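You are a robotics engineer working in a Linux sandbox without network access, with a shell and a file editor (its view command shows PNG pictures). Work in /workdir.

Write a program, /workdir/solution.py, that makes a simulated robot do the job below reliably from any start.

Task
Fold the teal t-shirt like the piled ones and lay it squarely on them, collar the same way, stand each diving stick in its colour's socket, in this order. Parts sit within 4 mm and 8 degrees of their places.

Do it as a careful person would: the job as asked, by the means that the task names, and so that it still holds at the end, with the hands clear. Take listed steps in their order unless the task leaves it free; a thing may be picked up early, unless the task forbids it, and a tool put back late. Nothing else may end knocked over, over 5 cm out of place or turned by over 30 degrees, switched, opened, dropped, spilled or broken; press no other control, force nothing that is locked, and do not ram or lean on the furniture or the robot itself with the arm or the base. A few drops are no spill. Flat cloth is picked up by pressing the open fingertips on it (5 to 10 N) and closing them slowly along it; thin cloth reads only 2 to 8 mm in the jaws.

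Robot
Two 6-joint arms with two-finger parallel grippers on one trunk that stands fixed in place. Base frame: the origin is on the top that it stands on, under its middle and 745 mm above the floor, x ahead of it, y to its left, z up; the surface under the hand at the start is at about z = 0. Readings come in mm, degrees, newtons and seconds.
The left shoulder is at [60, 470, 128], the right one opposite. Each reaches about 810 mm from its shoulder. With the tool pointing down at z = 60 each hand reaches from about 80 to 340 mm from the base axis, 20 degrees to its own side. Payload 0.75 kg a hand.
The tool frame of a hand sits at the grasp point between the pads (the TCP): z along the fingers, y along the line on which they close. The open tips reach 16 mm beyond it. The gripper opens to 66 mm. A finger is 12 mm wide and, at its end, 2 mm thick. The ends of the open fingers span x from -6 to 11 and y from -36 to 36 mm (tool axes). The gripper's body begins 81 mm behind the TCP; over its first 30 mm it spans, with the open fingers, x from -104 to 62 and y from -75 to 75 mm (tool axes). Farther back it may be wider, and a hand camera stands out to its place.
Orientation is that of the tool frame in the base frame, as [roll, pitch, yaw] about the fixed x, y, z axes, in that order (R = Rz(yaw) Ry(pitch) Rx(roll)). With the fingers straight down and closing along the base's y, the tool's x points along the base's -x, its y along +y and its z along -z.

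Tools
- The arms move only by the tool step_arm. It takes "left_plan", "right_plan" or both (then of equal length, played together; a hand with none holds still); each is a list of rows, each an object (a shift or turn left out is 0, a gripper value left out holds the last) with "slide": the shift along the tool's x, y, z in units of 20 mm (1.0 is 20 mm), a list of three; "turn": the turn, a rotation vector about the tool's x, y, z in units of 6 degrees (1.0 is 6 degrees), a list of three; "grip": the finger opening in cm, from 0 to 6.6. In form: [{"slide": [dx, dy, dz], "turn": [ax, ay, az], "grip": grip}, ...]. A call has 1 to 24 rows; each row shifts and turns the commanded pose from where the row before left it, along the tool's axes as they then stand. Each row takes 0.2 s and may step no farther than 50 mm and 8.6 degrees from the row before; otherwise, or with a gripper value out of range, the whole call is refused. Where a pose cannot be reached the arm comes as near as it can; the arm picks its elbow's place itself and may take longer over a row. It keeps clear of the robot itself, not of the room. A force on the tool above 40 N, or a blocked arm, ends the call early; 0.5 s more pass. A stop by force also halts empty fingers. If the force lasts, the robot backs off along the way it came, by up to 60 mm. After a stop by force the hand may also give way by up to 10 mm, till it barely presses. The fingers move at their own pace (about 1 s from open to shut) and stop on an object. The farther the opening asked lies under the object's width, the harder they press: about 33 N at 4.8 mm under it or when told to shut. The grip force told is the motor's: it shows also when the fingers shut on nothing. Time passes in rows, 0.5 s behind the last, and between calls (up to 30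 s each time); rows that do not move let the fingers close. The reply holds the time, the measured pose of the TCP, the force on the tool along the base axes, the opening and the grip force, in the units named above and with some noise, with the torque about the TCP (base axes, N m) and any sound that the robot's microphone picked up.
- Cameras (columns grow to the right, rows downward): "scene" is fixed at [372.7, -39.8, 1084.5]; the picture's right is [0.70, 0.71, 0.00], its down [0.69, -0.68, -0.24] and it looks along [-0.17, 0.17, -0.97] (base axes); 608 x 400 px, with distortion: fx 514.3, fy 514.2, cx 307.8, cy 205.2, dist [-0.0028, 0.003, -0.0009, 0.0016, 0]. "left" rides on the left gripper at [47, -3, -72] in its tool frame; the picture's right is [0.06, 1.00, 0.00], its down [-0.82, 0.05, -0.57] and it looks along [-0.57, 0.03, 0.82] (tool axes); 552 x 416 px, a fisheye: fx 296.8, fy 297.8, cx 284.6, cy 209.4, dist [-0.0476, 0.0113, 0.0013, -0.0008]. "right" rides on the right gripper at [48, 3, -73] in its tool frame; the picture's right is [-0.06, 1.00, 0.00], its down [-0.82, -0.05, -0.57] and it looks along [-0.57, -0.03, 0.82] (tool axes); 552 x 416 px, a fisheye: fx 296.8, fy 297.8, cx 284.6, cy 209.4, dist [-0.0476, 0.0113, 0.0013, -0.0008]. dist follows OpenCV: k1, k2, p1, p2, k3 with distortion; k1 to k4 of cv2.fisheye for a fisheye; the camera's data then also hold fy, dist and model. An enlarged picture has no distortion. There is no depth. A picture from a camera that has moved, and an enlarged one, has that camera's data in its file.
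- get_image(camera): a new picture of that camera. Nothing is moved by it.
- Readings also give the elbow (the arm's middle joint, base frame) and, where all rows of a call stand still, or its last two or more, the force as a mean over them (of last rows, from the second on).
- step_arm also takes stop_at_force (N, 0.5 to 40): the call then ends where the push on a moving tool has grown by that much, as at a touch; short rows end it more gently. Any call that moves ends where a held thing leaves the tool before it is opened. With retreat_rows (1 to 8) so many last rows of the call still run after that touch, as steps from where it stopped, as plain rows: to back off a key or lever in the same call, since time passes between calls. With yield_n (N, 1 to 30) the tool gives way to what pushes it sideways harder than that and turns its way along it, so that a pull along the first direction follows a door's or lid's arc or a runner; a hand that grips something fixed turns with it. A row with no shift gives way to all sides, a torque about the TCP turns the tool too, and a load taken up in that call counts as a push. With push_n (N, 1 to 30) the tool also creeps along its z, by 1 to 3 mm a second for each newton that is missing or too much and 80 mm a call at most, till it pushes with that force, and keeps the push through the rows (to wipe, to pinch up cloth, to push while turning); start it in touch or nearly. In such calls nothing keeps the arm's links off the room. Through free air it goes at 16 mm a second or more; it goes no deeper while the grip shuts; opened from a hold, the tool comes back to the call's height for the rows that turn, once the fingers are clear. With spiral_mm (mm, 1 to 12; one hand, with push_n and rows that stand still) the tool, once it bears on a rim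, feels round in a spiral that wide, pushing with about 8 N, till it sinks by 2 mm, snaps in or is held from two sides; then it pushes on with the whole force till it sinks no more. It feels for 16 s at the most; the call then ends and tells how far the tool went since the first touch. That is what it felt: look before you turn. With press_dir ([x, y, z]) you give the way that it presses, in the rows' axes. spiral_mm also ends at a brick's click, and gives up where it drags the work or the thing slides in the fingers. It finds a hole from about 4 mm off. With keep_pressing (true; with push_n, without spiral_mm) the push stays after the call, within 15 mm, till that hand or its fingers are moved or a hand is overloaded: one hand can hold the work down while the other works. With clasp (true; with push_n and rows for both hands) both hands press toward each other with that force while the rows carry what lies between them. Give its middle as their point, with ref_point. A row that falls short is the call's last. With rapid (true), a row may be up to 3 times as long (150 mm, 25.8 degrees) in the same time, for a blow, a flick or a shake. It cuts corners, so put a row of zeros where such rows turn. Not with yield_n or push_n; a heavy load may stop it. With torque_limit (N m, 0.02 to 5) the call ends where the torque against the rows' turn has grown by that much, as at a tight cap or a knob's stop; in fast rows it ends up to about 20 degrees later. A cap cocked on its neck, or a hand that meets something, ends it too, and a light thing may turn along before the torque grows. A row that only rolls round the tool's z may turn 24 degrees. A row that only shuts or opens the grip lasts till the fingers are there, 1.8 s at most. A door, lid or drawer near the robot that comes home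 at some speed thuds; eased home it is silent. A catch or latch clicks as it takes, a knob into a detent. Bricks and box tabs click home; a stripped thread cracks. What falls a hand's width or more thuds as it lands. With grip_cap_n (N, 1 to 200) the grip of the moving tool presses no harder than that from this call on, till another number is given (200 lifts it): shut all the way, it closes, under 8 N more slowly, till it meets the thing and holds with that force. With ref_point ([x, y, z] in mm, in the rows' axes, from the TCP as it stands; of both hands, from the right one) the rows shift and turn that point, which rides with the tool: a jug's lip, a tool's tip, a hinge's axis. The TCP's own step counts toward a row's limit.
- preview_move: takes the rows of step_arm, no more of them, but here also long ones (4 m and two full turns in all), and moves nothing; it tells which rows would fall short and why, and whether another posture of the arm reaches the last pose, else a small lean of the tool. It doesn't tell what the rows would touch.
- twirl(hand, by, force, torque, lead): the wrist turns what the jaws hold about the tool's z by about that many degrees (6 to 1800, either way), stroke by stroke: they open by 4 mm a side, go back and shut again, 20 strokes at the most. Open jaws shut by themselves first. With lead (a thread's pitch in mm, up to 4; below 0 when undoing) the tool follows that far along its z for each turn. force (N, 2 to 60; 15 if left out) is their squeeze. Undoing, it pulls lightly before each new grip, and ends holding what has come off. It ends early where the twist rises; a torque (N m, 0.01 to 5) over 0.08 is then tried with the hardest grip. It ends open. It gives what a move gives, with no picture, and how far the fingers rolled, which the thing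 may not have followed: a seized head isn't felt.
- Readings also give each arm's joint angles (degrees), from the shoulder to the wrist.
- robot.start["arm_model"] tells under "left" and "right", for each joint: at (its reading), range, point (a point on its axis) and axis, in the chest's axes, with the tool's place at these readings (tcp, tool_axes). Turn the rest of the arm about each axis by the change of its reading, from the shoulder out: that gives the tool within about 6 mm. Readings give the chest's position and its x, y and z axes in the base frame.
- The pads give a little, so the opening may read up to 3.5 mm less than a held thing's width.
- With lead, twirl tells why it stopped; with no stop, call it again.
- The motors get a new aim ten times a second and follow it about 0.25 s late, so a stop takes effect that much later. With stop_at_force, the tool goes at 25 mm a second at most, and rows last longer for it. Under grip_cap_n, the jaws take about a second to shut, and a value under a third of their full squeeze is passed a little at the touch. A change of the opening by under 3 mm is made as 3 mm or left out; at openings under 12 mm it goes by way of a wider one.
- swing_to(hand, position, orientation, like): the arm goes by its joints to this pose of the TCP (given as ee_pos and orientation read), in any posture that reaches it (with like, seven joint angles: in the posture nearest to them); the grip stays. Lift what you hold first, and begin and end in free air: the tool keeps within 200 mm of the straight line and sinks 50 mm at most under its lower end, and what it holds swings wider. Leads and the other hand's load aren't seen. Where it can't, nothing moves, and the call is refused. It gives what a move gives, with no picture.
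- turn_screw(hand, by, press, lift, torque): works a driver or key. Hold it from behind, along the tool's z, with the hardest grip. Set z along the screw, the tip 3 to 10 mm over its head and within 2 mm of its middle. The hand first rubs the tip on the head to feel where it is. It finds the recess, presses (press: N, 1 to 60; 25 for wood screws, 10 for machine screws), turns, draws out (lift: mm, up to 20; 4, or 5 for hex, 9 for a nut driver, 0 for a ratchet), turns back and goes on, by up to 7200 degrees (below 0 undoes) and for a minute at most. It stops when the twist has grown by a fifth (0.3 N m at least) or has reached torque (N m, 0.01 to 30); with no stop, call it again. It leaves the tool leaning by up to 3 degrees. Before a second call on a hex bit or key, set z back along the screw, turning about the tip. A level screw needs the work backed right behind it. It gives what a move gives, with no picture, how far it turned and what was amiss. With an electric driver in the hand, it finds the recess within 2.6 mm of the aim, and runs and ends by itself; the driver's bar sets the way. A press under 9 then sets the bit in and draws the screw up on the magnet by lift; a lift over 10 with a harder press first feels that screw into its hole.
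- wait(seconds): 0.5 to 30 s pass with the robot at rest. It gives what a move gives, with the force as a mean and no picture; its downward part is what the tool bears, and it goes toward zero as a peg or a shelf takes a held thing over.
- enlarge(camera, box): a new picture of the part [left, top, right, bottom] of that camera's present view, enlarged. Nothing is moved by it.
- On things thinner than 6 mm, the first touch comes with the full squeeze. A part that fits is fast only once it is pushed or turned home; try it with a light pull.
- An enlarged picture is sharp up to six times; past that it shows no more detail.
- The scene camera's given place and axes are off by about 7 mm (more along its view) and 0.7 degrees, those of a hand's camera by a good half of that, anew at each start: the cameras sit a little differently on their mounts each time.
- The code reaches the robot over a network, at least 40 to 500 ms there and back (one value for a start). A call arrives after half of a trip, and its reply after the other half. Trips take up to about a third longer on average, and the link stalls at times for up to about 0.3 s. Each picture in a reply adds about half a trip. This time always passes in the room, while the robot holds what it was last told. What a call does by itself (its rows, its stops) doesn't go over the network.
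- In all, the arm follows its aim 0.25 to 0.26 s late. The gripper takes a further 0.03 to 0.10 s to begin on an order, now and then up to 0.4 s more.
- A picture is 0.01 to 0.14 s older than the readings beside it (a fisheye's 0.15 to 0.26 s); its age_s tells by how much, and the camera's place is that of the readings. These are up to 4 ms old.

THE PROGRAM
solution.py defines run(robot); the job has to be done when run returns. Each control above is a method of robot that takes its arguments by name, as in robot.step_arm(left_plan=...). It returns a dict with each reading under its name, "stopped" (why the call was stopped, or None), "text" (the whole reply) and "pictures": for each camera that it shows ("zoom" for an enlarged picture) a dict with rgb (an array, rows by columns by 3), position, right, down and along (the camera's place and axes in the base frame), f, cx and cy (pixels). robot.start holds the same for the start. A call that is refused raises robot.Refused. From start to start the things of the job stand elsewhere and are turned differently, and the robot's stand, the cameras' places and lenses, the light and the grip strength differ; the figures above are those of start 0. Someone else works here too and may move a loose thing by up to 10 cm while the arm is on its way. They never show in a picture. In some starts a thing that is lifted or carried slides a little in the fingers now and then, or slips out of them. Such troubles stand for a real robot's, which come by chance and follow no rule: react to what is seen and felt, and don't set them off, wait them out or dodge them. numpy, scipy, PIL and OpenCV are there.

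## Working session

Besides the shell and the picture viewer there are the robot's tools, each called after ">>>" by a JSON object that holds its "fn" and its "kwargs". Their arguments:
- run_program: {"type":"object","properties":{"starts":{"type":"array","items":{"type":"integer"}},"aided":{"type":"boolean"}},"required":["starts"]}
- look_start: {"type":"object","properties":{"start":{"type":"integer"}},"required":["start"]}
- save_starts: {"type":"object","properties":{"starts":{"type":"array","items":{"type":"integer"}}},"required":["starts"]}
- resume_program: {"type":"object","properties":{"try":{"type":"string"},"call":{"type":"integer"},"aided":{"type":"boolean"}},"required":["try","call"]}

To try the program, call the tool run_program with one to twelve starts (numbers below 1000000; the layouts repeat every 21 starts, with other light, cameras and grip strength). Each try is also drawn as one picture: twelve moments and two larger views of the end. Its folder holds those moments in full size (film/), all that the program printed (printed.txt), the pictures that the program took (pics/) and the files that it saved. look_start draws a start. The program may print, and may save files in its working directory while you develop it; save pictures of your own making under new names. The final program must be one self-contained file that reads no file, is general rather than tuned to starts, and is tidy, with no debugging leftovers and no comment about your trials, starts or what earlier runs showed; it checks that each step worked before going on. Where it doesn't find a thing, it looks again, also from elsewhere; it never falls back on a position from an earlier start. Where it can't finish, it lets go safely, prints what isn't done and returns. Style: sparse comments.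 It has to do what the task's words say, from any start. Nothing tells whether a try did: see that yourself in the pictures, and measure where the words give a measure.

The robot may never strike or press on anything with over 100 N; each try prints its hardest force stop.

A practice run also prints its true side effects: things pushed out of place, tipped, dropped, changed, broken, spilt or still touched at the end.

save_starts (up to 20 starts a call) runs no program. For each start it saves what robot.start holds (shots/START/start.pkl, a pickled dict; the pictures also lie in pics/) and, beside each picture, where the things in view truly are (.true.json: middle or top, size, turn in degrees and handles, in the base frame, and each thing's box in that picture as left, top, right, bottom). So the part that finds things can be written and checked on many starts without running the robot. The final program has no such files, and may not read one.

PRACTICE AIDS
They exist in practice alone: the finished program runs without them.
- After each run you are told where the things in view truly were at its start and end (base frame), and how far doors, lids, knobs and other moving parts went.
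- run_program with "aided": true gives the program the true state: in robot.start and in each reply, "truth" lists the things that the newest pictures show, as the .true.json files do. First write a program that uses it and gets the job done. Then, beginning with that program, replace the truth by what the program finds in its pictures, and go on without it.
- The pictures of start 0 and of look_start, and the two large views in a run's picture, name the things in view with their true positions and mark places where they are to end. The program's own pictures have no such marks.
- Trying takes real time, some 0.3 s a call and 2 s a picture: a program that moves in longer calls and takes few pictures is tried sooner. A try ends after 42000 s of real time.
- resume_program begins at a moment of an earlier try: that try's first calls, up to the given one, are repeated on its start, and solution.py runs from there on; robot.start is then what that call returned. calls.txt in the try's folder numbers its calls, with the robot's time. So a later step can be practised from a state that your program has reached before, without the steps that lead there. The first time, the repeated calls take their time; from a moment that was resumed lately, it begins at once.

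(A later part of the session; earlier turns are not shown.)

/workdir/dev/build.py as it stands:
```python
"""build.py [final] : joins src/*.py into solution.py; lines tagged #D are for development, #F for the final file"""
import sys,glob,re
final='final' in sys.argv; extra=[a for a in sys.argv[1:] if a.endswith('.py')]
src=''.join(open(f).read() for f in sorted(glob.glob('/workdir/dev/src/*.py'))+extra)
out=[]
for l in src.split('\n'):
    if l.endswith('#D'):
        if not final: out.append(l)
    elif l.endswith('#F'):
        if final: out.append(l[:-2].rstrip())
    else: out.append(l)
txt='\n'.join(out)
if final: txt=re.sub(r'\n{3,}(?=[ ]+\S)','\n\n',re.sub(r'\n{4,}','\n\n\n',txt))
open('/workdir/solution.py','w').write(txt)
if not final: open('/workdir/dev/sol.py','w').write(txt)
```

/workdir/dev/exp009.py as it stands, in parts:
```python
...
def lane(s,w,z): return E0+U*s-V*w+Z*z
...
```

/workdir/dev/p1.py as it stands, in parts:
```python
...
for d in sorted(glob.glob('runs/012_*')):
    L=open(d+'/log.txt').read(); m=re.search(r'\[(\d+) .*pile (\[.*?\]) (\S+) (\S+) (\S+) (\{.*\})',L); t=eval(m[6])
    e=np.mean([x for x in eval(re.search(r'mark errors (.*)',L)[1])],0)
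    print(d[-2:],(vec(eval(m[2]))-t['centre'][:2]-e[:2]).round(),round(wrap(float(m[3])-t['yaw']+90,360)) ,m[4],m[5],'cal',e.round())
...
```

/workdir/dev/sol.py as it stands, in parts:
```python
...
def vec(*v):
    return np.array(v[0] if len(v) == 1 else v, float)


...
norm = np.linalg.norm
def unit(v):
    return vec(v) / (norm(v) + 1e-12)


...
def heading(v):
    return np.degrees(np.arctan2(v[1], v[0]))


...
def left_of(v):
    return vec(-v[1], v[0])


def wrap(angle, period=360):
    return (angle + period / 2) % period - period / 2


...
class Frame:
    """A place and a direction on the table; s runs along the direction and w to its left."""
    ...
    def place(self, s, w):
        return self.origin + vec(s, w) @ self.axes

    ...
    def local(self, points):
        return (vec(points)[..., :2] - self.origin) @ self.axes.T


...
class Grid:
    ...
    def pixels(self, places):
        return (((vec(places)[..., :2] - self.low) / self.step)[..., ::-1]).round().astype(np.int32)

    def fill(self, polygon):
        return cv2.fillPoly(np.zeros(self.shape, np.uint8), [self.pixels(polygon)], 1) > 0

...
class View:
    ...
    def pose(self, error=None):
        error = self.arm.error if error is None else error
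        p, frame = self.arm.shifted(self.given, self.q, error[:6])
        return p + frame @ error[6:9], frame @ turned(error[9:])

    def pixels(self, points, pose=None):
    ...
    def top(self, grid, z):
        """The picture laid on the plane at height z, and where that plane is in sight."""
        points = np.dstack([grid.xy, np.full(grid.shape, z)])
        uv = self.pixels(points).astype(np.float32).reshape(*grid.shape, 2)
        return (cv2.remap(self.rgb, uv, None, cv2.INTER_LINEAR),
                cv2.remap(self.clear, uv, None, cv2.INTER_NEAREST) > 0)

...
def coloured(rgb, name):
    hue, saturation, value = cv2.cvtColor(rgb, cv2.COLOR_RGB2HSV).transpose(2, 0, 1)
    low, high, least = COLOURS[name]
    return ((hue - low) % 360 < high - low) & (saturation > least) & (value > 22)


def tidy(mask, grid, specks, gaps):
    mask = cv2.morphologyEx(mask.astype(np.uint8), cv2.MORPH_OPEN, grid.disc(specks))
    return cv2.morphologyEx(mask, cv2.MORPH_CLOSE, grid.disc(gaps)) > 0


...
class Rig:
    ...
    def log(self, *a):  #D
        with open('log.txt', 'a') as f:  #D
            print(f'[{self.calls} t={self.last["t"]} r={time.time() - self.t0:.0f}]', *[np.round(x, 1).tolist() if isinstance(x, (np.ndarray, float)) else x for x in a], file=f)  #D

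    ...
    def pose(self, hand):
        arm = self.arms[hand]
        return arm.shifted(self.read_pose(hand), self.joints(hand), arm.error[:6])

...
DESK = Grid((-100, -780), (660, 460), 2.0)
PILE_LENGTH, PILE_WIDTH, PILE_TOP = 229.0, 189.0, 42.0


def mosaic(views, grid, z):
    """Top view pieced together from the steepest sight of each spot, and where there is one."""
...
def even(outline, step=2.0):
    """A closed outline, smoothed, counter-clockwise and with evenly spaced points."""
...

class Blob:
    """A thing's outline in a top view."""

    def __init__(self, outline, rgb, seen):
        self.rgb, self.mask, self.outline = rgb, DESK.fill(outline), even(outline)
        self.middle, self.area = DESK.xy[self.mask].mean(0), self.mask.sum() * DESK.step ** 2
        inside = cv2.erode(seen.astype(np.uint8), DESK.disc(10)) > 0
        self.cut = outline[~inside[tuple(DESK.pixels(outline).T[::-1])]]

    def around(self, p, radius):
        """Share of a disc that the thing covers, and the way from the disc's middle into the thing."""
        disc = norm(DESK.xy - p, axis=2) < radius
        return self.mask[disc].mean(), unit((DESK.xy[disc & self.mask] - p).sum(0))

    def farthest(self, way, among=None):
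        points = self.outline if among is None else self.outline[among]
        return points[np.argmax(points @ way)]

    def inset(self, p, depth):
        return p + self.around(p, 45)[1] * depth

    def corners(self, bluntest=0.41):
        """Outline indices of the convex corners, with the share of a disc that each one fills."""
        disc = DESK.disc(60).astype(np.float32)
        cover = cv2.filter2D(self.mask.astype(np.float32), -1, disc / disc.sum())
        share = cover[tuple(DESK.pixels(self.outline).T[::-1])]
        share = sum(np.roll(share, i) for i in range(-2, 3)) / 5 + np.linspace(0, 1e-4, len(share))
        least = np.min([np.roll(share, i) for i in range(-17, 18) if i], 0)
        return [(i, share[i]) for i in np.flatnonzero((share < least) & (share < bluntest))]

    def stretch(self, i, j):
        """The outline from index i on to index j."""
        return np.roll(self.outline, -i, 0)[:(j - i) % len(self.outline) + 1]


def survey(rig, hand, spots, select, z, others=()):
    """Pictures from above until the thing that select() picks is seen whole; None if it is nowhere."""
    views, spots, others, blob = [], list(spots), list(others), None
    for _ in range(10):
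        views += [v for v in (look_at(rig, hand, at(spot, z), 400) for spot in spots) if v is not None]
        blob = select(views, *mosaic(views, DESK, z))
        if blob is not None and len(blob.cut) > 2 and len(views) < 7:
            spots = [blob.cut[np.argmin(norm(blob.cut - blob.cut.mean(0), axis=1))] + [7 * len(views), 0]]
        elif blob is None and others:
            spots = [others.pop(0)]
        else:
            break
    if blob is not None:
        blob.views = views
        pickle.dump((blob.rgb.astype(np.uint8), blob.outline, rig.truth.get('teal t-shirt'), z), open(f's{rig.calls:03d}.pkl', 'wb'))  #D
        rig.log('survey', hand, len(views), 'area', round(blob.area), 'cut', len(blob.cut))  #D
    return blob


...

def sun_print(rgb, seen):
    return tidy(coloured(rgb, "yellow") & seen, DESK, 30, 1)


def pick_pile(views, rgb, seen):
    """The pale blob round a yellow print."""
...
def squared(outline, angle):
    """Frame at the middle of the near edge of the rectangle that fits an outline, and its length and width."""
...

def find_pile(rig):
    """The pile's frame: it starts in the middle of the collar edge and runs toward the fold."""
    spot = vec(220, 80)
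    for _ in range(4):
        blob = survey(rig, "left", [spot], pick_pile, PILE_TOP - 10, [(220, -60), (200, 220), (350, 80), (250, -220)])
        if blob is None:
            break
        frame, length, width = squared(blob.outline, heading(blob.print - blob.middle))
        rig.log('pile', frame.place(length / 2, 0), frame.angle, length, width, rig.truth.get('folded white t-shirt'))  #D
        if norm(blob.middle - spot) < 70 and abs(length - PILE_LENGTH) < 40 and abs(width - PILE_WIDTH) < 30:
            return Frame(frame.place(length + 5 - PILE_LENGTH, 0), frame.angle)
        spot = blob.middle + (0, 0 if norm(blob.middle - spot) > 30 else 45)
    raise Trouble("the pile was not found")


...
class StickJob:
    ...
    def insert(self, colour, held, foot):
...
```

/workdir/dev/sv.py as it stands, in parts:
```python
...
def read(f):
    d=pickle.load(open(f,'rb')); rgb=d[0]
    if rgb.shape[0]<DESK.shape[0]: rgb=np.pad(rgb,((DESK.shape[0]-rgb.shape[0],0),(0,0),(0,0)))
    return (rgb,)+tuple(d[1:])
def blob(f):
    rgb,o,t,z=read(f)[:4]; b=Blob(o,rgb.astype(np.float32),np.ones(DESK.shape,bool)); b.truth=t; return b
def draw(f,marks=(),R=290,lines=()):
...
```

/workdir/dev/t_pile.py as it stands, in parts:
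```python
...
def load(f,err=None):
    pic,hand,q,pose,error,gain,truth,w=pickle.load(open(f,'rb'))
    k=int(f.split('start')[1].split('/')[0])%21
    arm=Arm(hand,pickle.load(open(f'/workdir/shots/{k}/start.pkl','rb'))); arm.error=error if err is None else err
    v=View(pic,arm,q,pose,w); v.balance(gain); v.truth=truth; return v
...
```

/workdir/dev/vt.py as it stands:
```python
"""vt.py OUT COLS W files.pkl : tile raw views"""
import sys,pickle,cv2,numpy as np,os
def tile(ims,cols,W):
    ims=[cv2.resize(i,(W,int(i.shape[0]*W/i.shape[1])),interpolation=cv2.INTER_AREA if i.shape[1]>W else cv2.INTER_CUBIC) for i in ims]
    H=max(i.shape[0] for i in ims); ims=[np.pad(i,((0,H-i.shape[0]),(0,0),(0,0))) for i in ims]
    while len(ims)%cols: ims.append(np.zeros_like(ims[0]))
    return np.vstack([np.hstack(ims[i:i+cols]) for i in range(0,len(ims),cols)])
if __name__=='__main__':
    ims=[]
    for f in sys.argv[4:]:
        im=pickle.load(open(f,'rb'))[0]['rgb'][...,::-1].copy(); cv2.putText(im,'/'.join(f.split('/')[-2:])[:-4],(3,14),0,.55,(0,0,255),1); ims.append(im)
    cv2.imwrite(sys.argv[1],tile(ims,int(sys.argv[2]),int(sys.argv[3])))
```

View /workdir/dev/t.png

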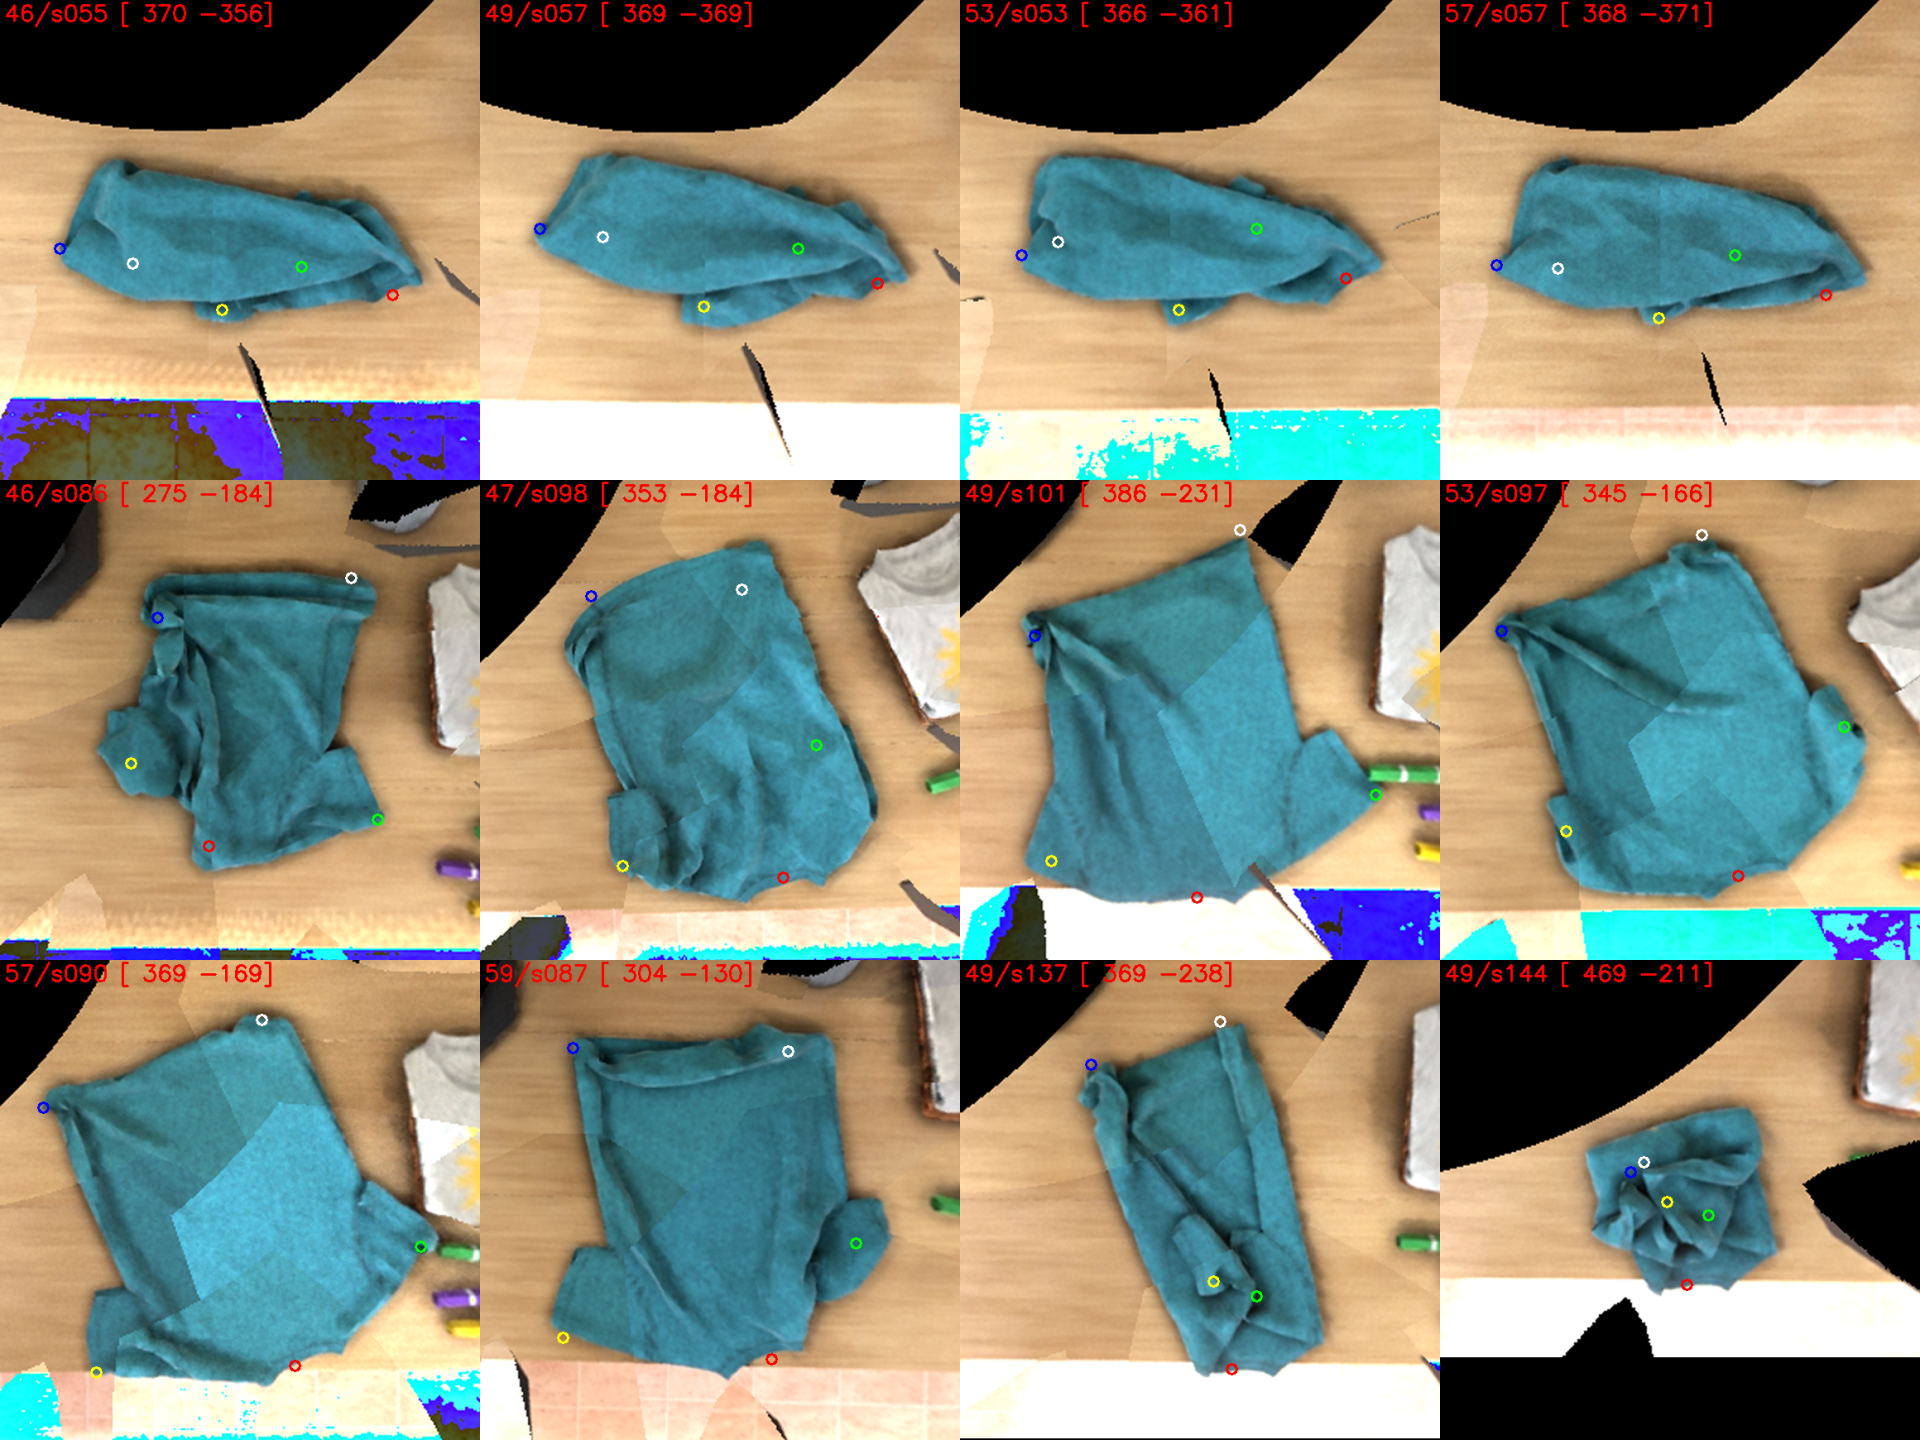

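```bash
cd /workdir/dev; python - <<'EOF'
import re
p='src/c_sight.py'; s=open(p).read()
a=s.index('class Blob:'); b=s.index('def survey(')
s=s[:a]+'''class Blob:
    """A thing's outline in a top view."""

    def __init__(self, outline, rgb, seen):
        self.rgb, self.seen, self.mask, self.outline = rgb, seen, DESK.fill(outline), even(outline)
        self.middle, self.area = DESK.xy[self.mask].mean(0), self.mask.sum() * DESK.step ** 2
        inside = cv2.erode(seen.astype(np.uint8), DESK.disc(10)) > 0
        self.cut = outline[~inside[tuple(DESK.pixels(outline).T[::-1])]]
        inner, outer = (cv2.distanceTransform(m.astype(np.uint8), cv2.DIST_L2, 5) for m in (self.mask, ~self.mask))
        self.depths = (inner - outer) * DESK.step

    def depth(self, p):
        return self.depths[tuple(DESK.pixels(p)[::-1])]

    def farthest(self, way, among=None):
        points = self.outline if among is None else self.outline[among]
        reach = points @ way
        middle = np.median(points[reach > reach.max() - 4], 0)
        return points[np.argmin(norm(points - middle, axis=1))]

    def inset(self, p, depth):
        """The place nearest to p that lies that far inside the outline."""
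        places = DESK.xy[self.depths >= min(depth, self.depths.max())]
        distances = norm(places - p, axis=1)
        return places[distances < distances.min() + 1].mean(0)

    def corners(self, bluntest=0.41, size=60):
        """Outline indices of the convex corners, with the share of a disc that each one fills."""
        disc = DESK.disc(size).astype(np.float32)
        cover = cv2.filter2D(self.mask.astype(np.float32), -1, disc / disc.sum())
        share = cover[tuple(DESK.pixels(self.outline).T[::-1])]
        share = sum(np.roll(share, i) for i in range(-2, 3)) / 5 + np.linspace(0, 1e-4, len(share))
        least = np.min([np.roll(share, i) for i in range(-17, 18) if i], 0)
        return [(i, share[i]) for i in np.flatnonzero((share < least) & (share < bluntest))]

    def stretch(self, i, j):
        """The outline from index i on to index j."""
        return np.roll(self.outline, -i, 0)[:(j - i) % len(self.outline) + 1]


'''+s[b:]
s=s.replace("pickle.dump((blob.rgb.astype(np.uint8),","pickle.dump((np.clip(blob.rgb, 0, 255).astype(np.uint8),")
s=s.replace('''def sun_print(rgb, seen):''','''def revised(shirt, view, z):
    """The shirt's outline brought up to date with a close view of a part of it."""
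    rgb, seen = view.top(DESK, z)
    eye, teal = view.pose()[0], coloured(rgb, "teal")
    seen &= (norm(DESK.xy - eye[:2], axis=2) < 2.2 * (eye[2] - z)) & (teal | (rgb.max(2) > 70))
    outlines = DESK.outlines(tidy(np.where(seen, teal, shirt.mask), DESK, 6, 10))
    return Blob(outlines[0], rgb, seen) if outlines else shirt


def find_hem(shirt, lane):
    """The hem's left and right corner: the ends of a long straight edge on the near side."""
    best, hem = np.inf, None
    for (i, first), (j, second) in itertools.permutations(shirt.corners(), 2):
        edge = shirt.stretch(i, j)
        chord = edge[-1] - edge[0]
        bend = np.abs((edge - edge[0]) @ left_of(unit(chord))).max()
        skew = abs(wrap(heading(chord) + 90 - lane.angle))
        if 215 < norm(chord) < 335 and bend < 50 and skew < 60 and shirt.area > 60000:
            cost = (lane.local(edge[[0, -1]])[:, 0].mean() / 60 + (first + second) * 6 + bend / 30 + skew / 40
                    + abs(norm(chord) - 295) / 40)
            if cost < best:
                best, hem = cost, (edge[0], edge[-1])
    return hem


def find_collar(shirt, near, radius):
    """Frame between the neck's two points, facing out of the shirt; None if no neckline shows near that place."""
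    best, collar = 3.4, None
    for i in np.flatnonzero(norm(shirt.outline - near, axis=1) < radius):
        part = np.roll(shirt.outline, 37 - i, 0)[:75]
        frame = Frame(shirt.outline[i], heading(part[-1] - part[0]) - 90)
        s, w = frame.local(part).T
        miss = s - np.interp(np.abs(w), *NECKLINE)
        if miss.std() < best:
            best, collar = miss.std(), Frame(frame.place(miss.mean(), 0), frame.angle)
    find_collar.best = best  #D
    return collar


def sun_print(rgb, seen):''')
s=s.replace("PILE_LENGTH, PILE_WIDTH, PILE_TOP = 229.0, 189.0, 42.0\n","PILE_LENGTH, PILE_WIDTH, PILE_TOP = 229.0, 189.0, 42.0\nNECKLINE = (0, 25, 47, 80), (-10, -7, 0, -17)\n")
s=s.replace('''def find_pile(rig):
    """The pile's frame: it starts in the middle of the collar edge and runs toward the fold."""
    spot = vec(220, 80)
''','''def find_pile(rig, spot=vec(220, 80)):
    """The pile's frame: it starts in the middle of the collar edge and runs toward the fold."""
''')
open(p,'w').write(s)
EOF
python build.py; cat > t_per.py <<'EOF'
import sys,pickle,glob; sys.path.insert(0,'/workdir/dev')
from sol import *
from vt import tile
from sv import blob,draw
ims=[]
for k,f in [(42,49),(45,47),(54,47),(62,44),(46,45),(47,43),(49,47),(50,45),(53,43),(55,47),(57,47),(59,46)]:
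    fn=f'/workdir/runs/012_start{k}/s{f:03d}.pkl'; b=blob(fn)
    out=[]
    for size in (40,60,90):
        c=sorted(b.corners(0.45,size),key=lambda c:c[1])[:3]
        out.append([(round(float(s),2),int(norm(b.outline[i]-b.truth['neck'][:2])),int(norm(b.outline[i]-b.middle))) for i,s in c])
    print(k,*out)
    i=min(b.corners(0.45,60),key=lambda c:c[1])[0]
    ims.append(draw(fn,[b.outline[i],b.inset(b.outline[i],14)],170))
cv2.imwrite('/workdir/dev/t.png',tile(ims,6,320))
EOF
python t_per.py
```

```text
42 [(0.35, 40, 135), (0.37, 227, 136), (0.42, 217, 108)] [(0.31, 40, 135), (0.34, 227, 136), (0.38, 223, 110)] [(0.28, 40, 135), (0.29, 230, 136), (0.37, 216, 109)]
45 [(0.34, 33, 137), (0.38, 236, 140), (0.4, 226, 113)] [(0.3, 33, 137), (0.33, 238, 140), (0.37, 227, 113)] [(0.28, 33, 137), (0.29, 238, 140), (0.36, 227, 112)]
54 [(0.34, 41, 135), (0.4, 232, 137), (0.42, 222, 110)] [(0.3, 41, 135), (0.34, 232, 137), (0.38, 224, 111)] [(0.27, 42, 135), (0.3, 232, 137), (0.36, 224, 110)]
62 [(0.36, 46, 137), (0.39, 235, 139), (0.42, 223, 107)] [(0.32, 46, 137), (0.34, 235, 139), (0.38, 231, 113)] [(0.29, 46, 137), (0.29, 235, 139), (0.36, 231, 112)]
46 [(0.35, 40, 133), (0.36, 225, 137), (0.41, 219, 110)] [(0.31, 40, 133), (0.32, 227, 137), (0.38, 219, 110)] [(0.28, 228, 137), (0.29, 40, 133), (0.37, 219, 109)]
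47 [(0.36, 49, 133), (0.37, 225, 138), (0.42, 214, 105)] [(0.32, 49, 133), (0.33, 225, 138), (0.39, 222, 111)] [(0.28, 226, 138), (0.29, 49, 133), (0.36, 222, 110)]
49 [(0.35, 44, 133), (0.36, 223, 137), (0.42, 216, 109)] [(0.31, 44, 133), (0.32, 223, 137), (0.38, 218, 110)] [(0.28, 225, 137), (0.28, 46, 133), (0.36, 218, 109)]
50 [(0.35, 47, 134), (0.36, 227, 138), (0.42, 220, 109)] [(0.31, 48, 133), (0.31, 227, 138), (0.39, 222, 110)] [(0.28, 227, 138), (0.28, 48, 133), (0.37, 222, 108)]
53 [(0.36, 48, 136), (0.37, 229, 140), (0.42, 218, 108)] [(0.32, 229, 140), (0.32, 48, 136), (0.39, 218, 108)] [(0.28, 229, 140), (0.3, 49, 135), (0.37, 218, 109)]
55 [(0.34, 38, 132), (0.36, 228, 137), (0.41, 217, 109)] [(0.31, 38, 132), (0.31, 229, 138), (0.38, 220, 110)] [(0.28, 229, 138), (0.29, 38, 132), (0.37, 219, 109)]
57 [(0.36, 42, 136), (0.39, 235, 140), (0.41, 229, 113)] [(0.31, 42, 136), (0.34, 236, 140), (0.38, 229, 113)] [(0.29, 42, 136), (0.29, 236, 140), (0.37, 229, 112)]
59 [(0.36, 33, 137), (0.38, 231, 138), (0.41, 224, 112)] [(0.32, 33, 137), (0.33, 234, 139), (0.38, 225, 112)] [(0.28, 236, 140), (0.29, 34, 136), (0.37, 215, 110)]
```

View /workdir/dev/t.png

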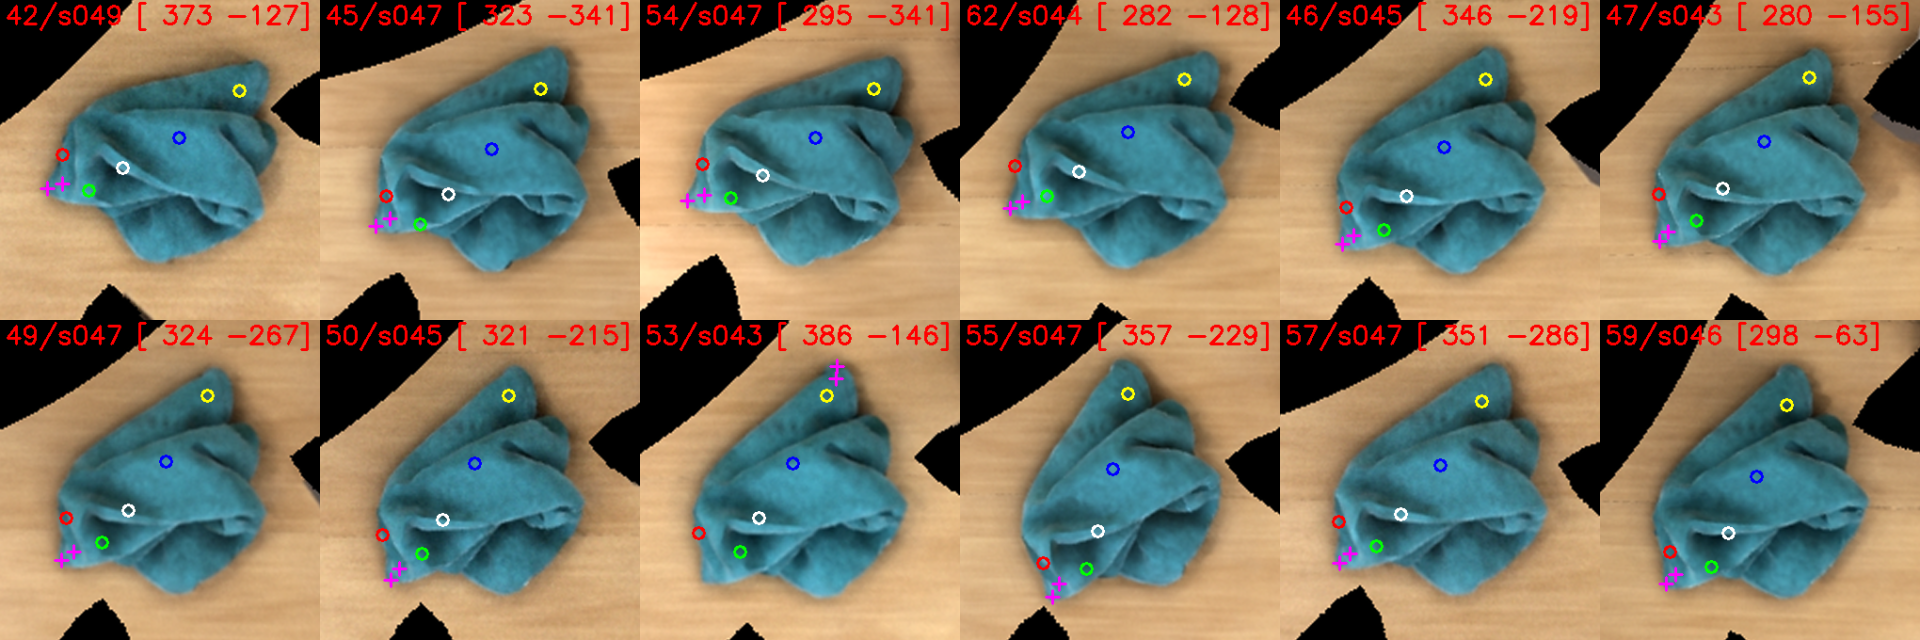

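```bash
cd /workdir/dev; python - <<'EOF'
p='src/c_sight.py'; s=open(p).read()
s=s.replace('''def find_hem(shirt, lane):''','''def find_peak(shirt):
    """The corner to lift a heap by: a sharp one that stands apart from the others, as the neck's points do."""
    corners = [(shirt.outline[i], share) for i, share in shirt.corners()]

    def merit(corner):
        apart = min([norm(p - corner[0]) for p, _ in corners if p is not corner[0]] + [130])
        return apart / 1200 + norm(corner[0] - shirt.middle) / 1500 - corner[1]

    find_peak.merits = sorted(round(merit(c), 3) for c in corners)[::-1]  #D
    return max(corners, key=merit)[0] if corners else shirt.farthest(vec(1, -1))


def find_hem(shirt, lane):''')
open(p,'w').write(s)
EOF
python build.py; cat > t_per.py <<'EOF'
import sys,pickle,glob,re; sys.path.insert(0,'/workdir/dev')
from sol import *
from vt import tile
from sv import blob,draw
ims=[]
for k,f in [(42,49),(45,47),(54,47),(62,44),(46,45),(47,43),(49,47),(50,45),(53,43),(55,47),(57,47),(59,46)]:
  for g in (f,f-2):
    fn=f'/workdir/runs/012_start{k}/s{g:03d}.pkl'; b=blob(fn); p=find_peak(b)
    print(k,int(norm(p-b.truth['neck'][:2])),[float(x) for x in find_peak.merits[:2]],end=' | ')
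print()
for k,f in [(46,86),(47,98),(49,101),(53,97),(57,90),(59,87),(49,119),(49,137),(59,114),(59,153),(53,113),(53,129),(47,114),(57,106),(57,122),(49,144),(59,164),(49,157)]:
    fn=f'/workdir/runs/012_start{k}/s{f:03d}.pkl'; b=blob(fn)
    L=open(f'/workdir/runs/012_start{k}/log.txt').read(); m=re.search(r'lane (\[.*?\]) (\S+)',L); lane=Frame(eval(m[1]),float(m[2]))
    hem=find_hem(b,lane); c=find_collar(b,lane.place(410,0) if (k,f)!=(49,157) else vec(130,80),110); marks=list(hem or []); lines=[]
    if c: lines=[c.places([(np.interp(abs(w),*NECKLINE),w) for w in range(-80,81,8)])]
    print(k,f,int(b.area),round(find_collar.best,1),c and (round(c.angle-lane.angle),lane.local(c.origin).round()))
    ims.append(draw(fn,marks,270,lines))
cv2.imwrite('/workdir/dev/t.png',tile(ims,6,330))
EOF
python t_per.py
```

```text
42 40 [-0.112, -0.181] | 42 40 [-0.109, -0.169] | 45 33 [-0.097, -0.179] | 45 32 [-0.118, -0.14] | 54 41 [-0.101, -0.19] | 54 42 [-0.101, -0.196] | 62 46 [-0.117, -0.182] | 62 49 [-0.093, -0.169] | 46 40 [-0.117, -0.169] | 46 40 [-0.118, -0.16] | 47 49 [-0.121, -0.167] | 47 50 [-0.101, -0.176] | 49 44 [-0.116, -0.166] | 49 46 [-0.098, -0.184] | 50 48 [-0.118, -0.158] | 50 46 [-0.113, -0.178] | 53 48 [-0.123, -0.161] | 53 49 [-0.09, -0.163] | 55 38 [-0.114, -0.159] | 55 39 [-0.104, -0.146] | 57 42 [-0.111, -0.182] | 57 42 [-0.109, -0.183] | 59 33 [-0.12, -0.175] | 59 34 [-0.101, -0.152] | 
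46 86 86436 3.2 (21, array([332.,  73.]))
47 98 111376 1.5 (-7, array([417.,   6.]))
49 101 122172 2.7 (-16, array([422., -76.]))
53 97 124632 1.0 (0, array([415.,  32.]))
57 90 133612 0.9 (7, array([431.,  46.]))
59 87 123484 2.8 (-9, array([422.,  -6.]))
49 119 79168 3.2 (-279, array([325.,  73.]))
49 137 76184 3.4 None
59 114 115536 2.3 (20, array([401.,  84.]))
59 153 75672 1.9 (17, array([404.,  63.]))
53 113 96376 1.6 (-1, array([385.,  31.]))
53 129 65764 2.8 (-76, array([319., -53.]))
47 114 68000 2.8 (-290, array([344., -16.]))
57 106 72704 2.9 (-2, array([433.,  29.]))
57 122 61704 2.8 (-3, array([421.,  12.]))
49 144 36772 3.3 (-282, array([328.,  75.]))
59 164 45584 2.2 (17, array([409.,  68.]))
49 157 51660 2.1 (-211, array([107., 381.]))
```

View /workdir/dev/t.png

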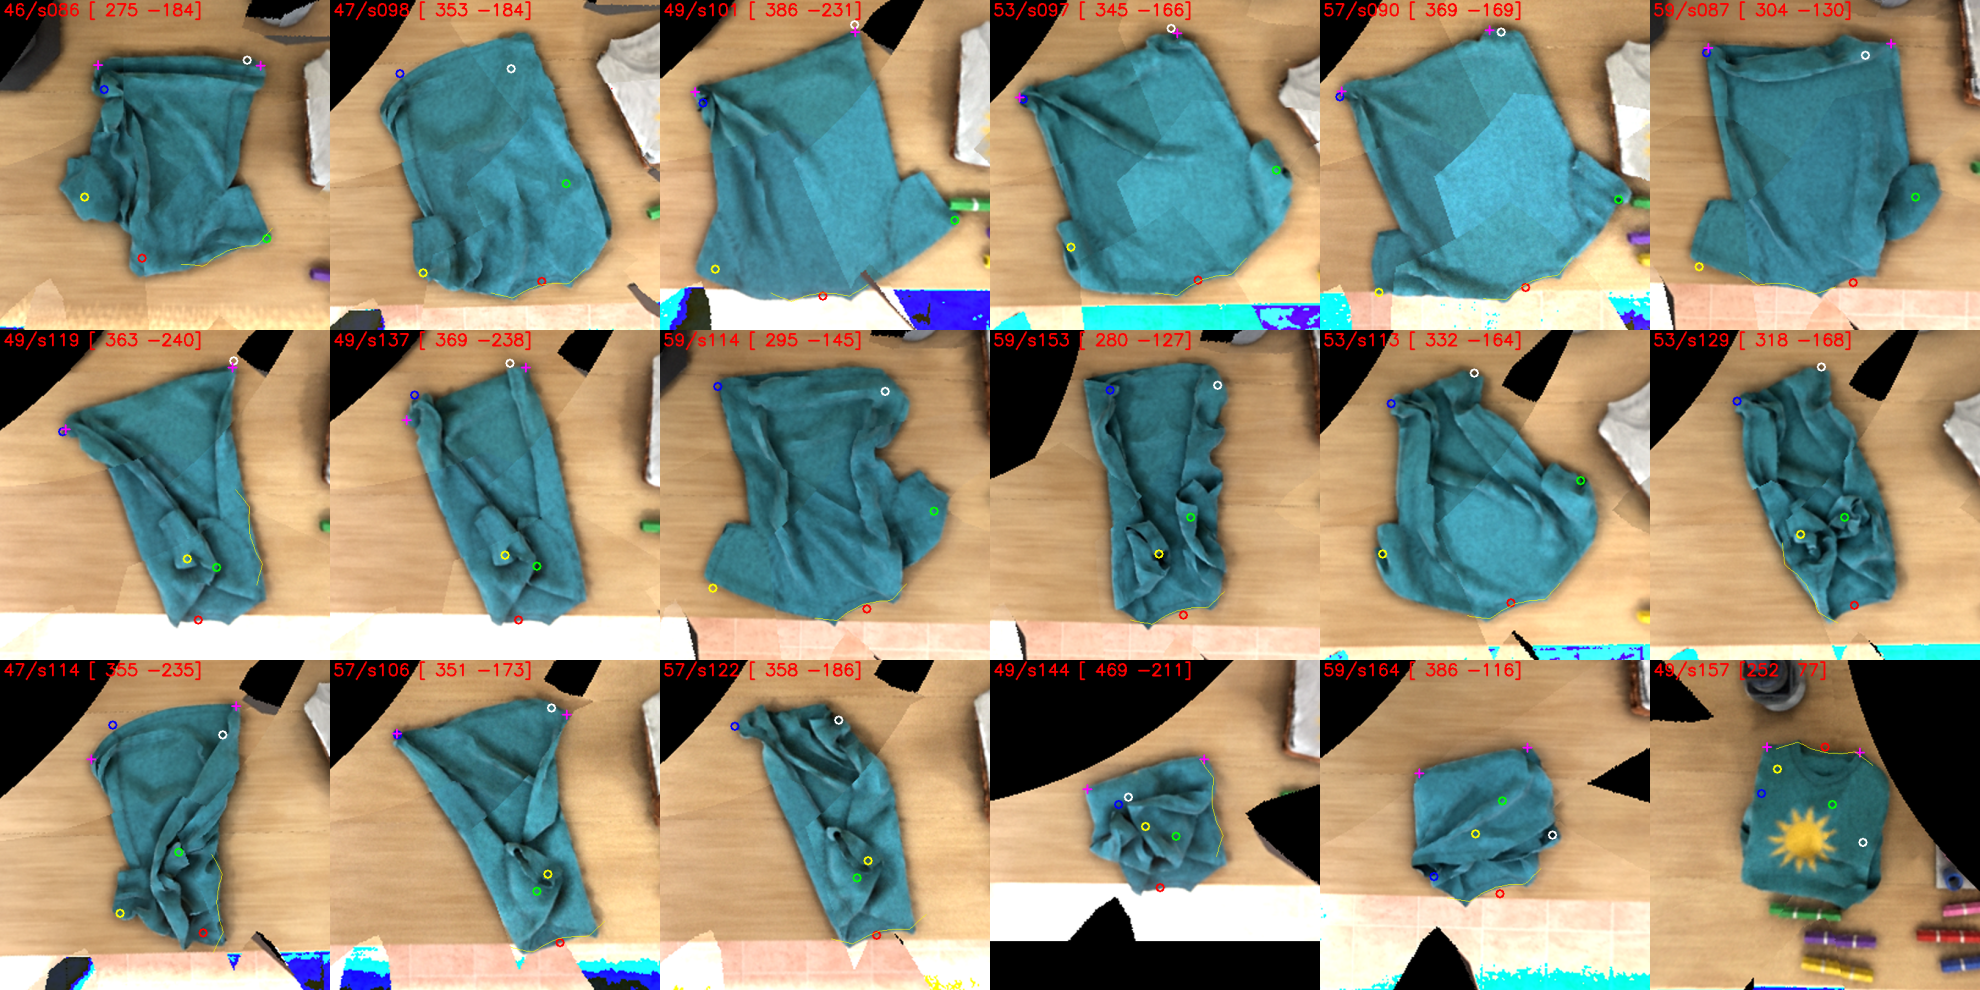

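```bash
cd /workdir/dev; python - <<'EOF'
p='src/c_sight.py'; s=open(p).read()
a=s.index('def find_collar('); b=s.index('def sun_print(')
s=s[:a]+'''def find_collar(shirt, expected, radius):
    """Frame between the neck's two points, facing out of the shirt; None if no neckline shows near the expected one."""
    best, collar = 2.4, None
    for i in np.flatnonzero(norm(shirt.outline - expected.origin, axis=1) < radius):
        part = np.roll(shirt.outline, 35 - i, 0)[:71]
        frame = Frame(shirt.outline[i], heading(part[57] - part[13]) - 90)
        s, w = frame.local(part).T
        miss = s - np.interp(np.abs(w), *NECKLINE)
        level = miss[13:58].mean()
        cost = np.hypot(miss[13:58].std(), np.maximum(np.r_[miss[:13], miss[58:]] - level, 0).mean() / 2)
        if cost < best and abs(wrap(frame.angle - expected.angle)) < 35:
            best, collar = cost, Frame(frame.place(level, 0), frame.angle)
    find_collar.best = best  #D
    return collar


'''+s[b:]
open(p,'w').write(s)
EOF
python build.py; sed -i 's/c=find_collar(b,lane.place(410,0) if (k,f)!=(49,157) else vec(130,80),110)/c=find_collar(b,Frame(lane.place(410,0),lane.angle) if (k,f)!=(49,157) else Frame((130,80),180),110)/; s/^for k,f in \[(42,49).*/for k,f in []:/' t_per.py; python t_per.py
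cat > t_pile2.py <<'EOF'
import sys,glob,pickle,re; sys.path.insert(0,'/workdir/dev')
from sol import *
from vt import tile
from t_pile import load
ims=[]
for d in sorted(glob.glob('/workdir/runs/012*')):
    L=open(d+'/log.txt').read(); m=re.search(r'\[(\d+) .*pile (\[.*?\]) (\S+) (\S+) (\S+) (\{.*\})',L); t=eval(m[6]); c0=int(re.search(r'\[(\d+) .*calibrated',L)[1])
    e=np.mean([x for x in eval(re.search(r'mark errors (.*)',L)[1])],0)
    vs=[load(f) for f in sorted(glob.glob(d+'/v*.pkl')) if c0<int(f[-7:-4])<=int(m[1])]
    for n in sorted({1,len(vs)}):
        rgb,seen=mosaic(vs[:n],DESK,32); b=pick_pile(vs,rgb,seen)
        if b is None: print(d[-2:],n,None); continue
        fr,Ln,W=squared(b.outline,heading(b.print-b.middle)); P=Frame(fr.place(Ln+5-229,0),fr.angle)
        print(d[-2:],n,'err',P.local(vec(t['centre'][:2])+e[:2]).round()-[114,0],'ang',round(wrap(fr.angle-t['yaw']+90)),round(Ln),round(W),'cut',len(b.cut))
    im=cv2.resize(np.clip(rgb[...,::-1]*1.3,0,255).astype(np.uint8),None,fx=2,fy=2,interpolation=cv2.INTER_CUBIC)
    if b is not None:
        cv2.polylines(im,[DESK.pixels(b.outline)*2],True,(0,0,255),1); cv2.polylines(im,[DESK.pixels(P.places([(0,-94),(229,-94),(229,94),(0,94)]))*2],True,(255,0,0),1)
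    c=DESK.pixels(t['centre'])*2; im=np.pad(im,((170,170),(170,170),(0,0)))[c[1]:c[1]+340,c[0]:c[0]+340].copy(); cv2.putText(im,d[-2:],(5,25),0,.9,(0,0,255),2); ims.append(im)
cv2.imwrite('/workdir/dev/t2.png',tile(ims,6,320))
EOF
python t_pile2.py
```

```text
46 86 86436 2.1 (19, array([332.,  72.]))
47 98 111376 1.5 (-6, array([416.,   4.]))
49 101 122172 1.5 (-21, array([425., -68.]))
53 97 124632 0.4 (1, array([416.,  30.]))
57 90 133612 0.8 (7, array([431.,  46.]))
59 87 123484 0.7 (20, array([413.,  96.]))
49 119 79168 1.2 (-20, array([428., -65.]))
49 137 76184 0.9 (-21, array([430., -59.]))
59 114 115536 2.1 (22, array([400.,  82.]))
59 153 75672 1.7 (15, array([402.,  64.]))
53 113 96376 1.2 (0, array([386.,  27.]))
53 129 65764 1.2 (0, array([386.,  19.]))
47 114 68000 2.4 None
57 106 72704 1.6 (-4, array([435.,  46.]))
57 122 61704 1.1 (-3, array([421.,  10.]))
49 144 36772 0.6 (-18, array([426., -58.]))
59 164 45584 1.9 (15, array([407.,  71.]))
49 157 51660 1.5 (-213, array([102., 371.]))
42 1 err [-2. 12.] ang 3 207 157 cut 98
42 3 err [-1.  3.] ang 0 212 177 cut 0
45 1 err [2. 2.] ang -1 211 177 cut 16
45 2 err [2. 3.] ang -1 212 178 cut 0
46 1 err [1. 3.] ang 0 212 178 cut 1
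47 1 err [-1.  7.] ang 0 211 178 cut 0
49 1 err [3. 1.] ang -2 211 178 cut 9
49 2 err [2. 1.] ang -2 213 178 cut 0
50 1 err [-3.  6.] ang 1 211 177 cut 0
53 1 err [0. 7.] ang 1 210 176 cut 0
54 1 err [1. 6.] ang 1 176 178 cut 84
54 3 err [1. 5.] ang 0 212 179 cut 0
55 1 err [2. 1.] ang 1 209 173 cut 49
55 2 err [2. 0.] ang 0 211 176 cut 0
57 1 err [0. 4.] ang 0 210 176 cut 18
57 2 err [-2.  3.] ang 1 210 175 cut 0
59 1 err [ 7. 30.] ang 5 209 114 cut 97
59 3 err [ 4. -1.] ang -1 213 176 cut 0
62 1 err [ 3. 36.] ang 10 209 111 cut 106
62 3 err [-2. -0.] ang 0 211 176 cut 0
```

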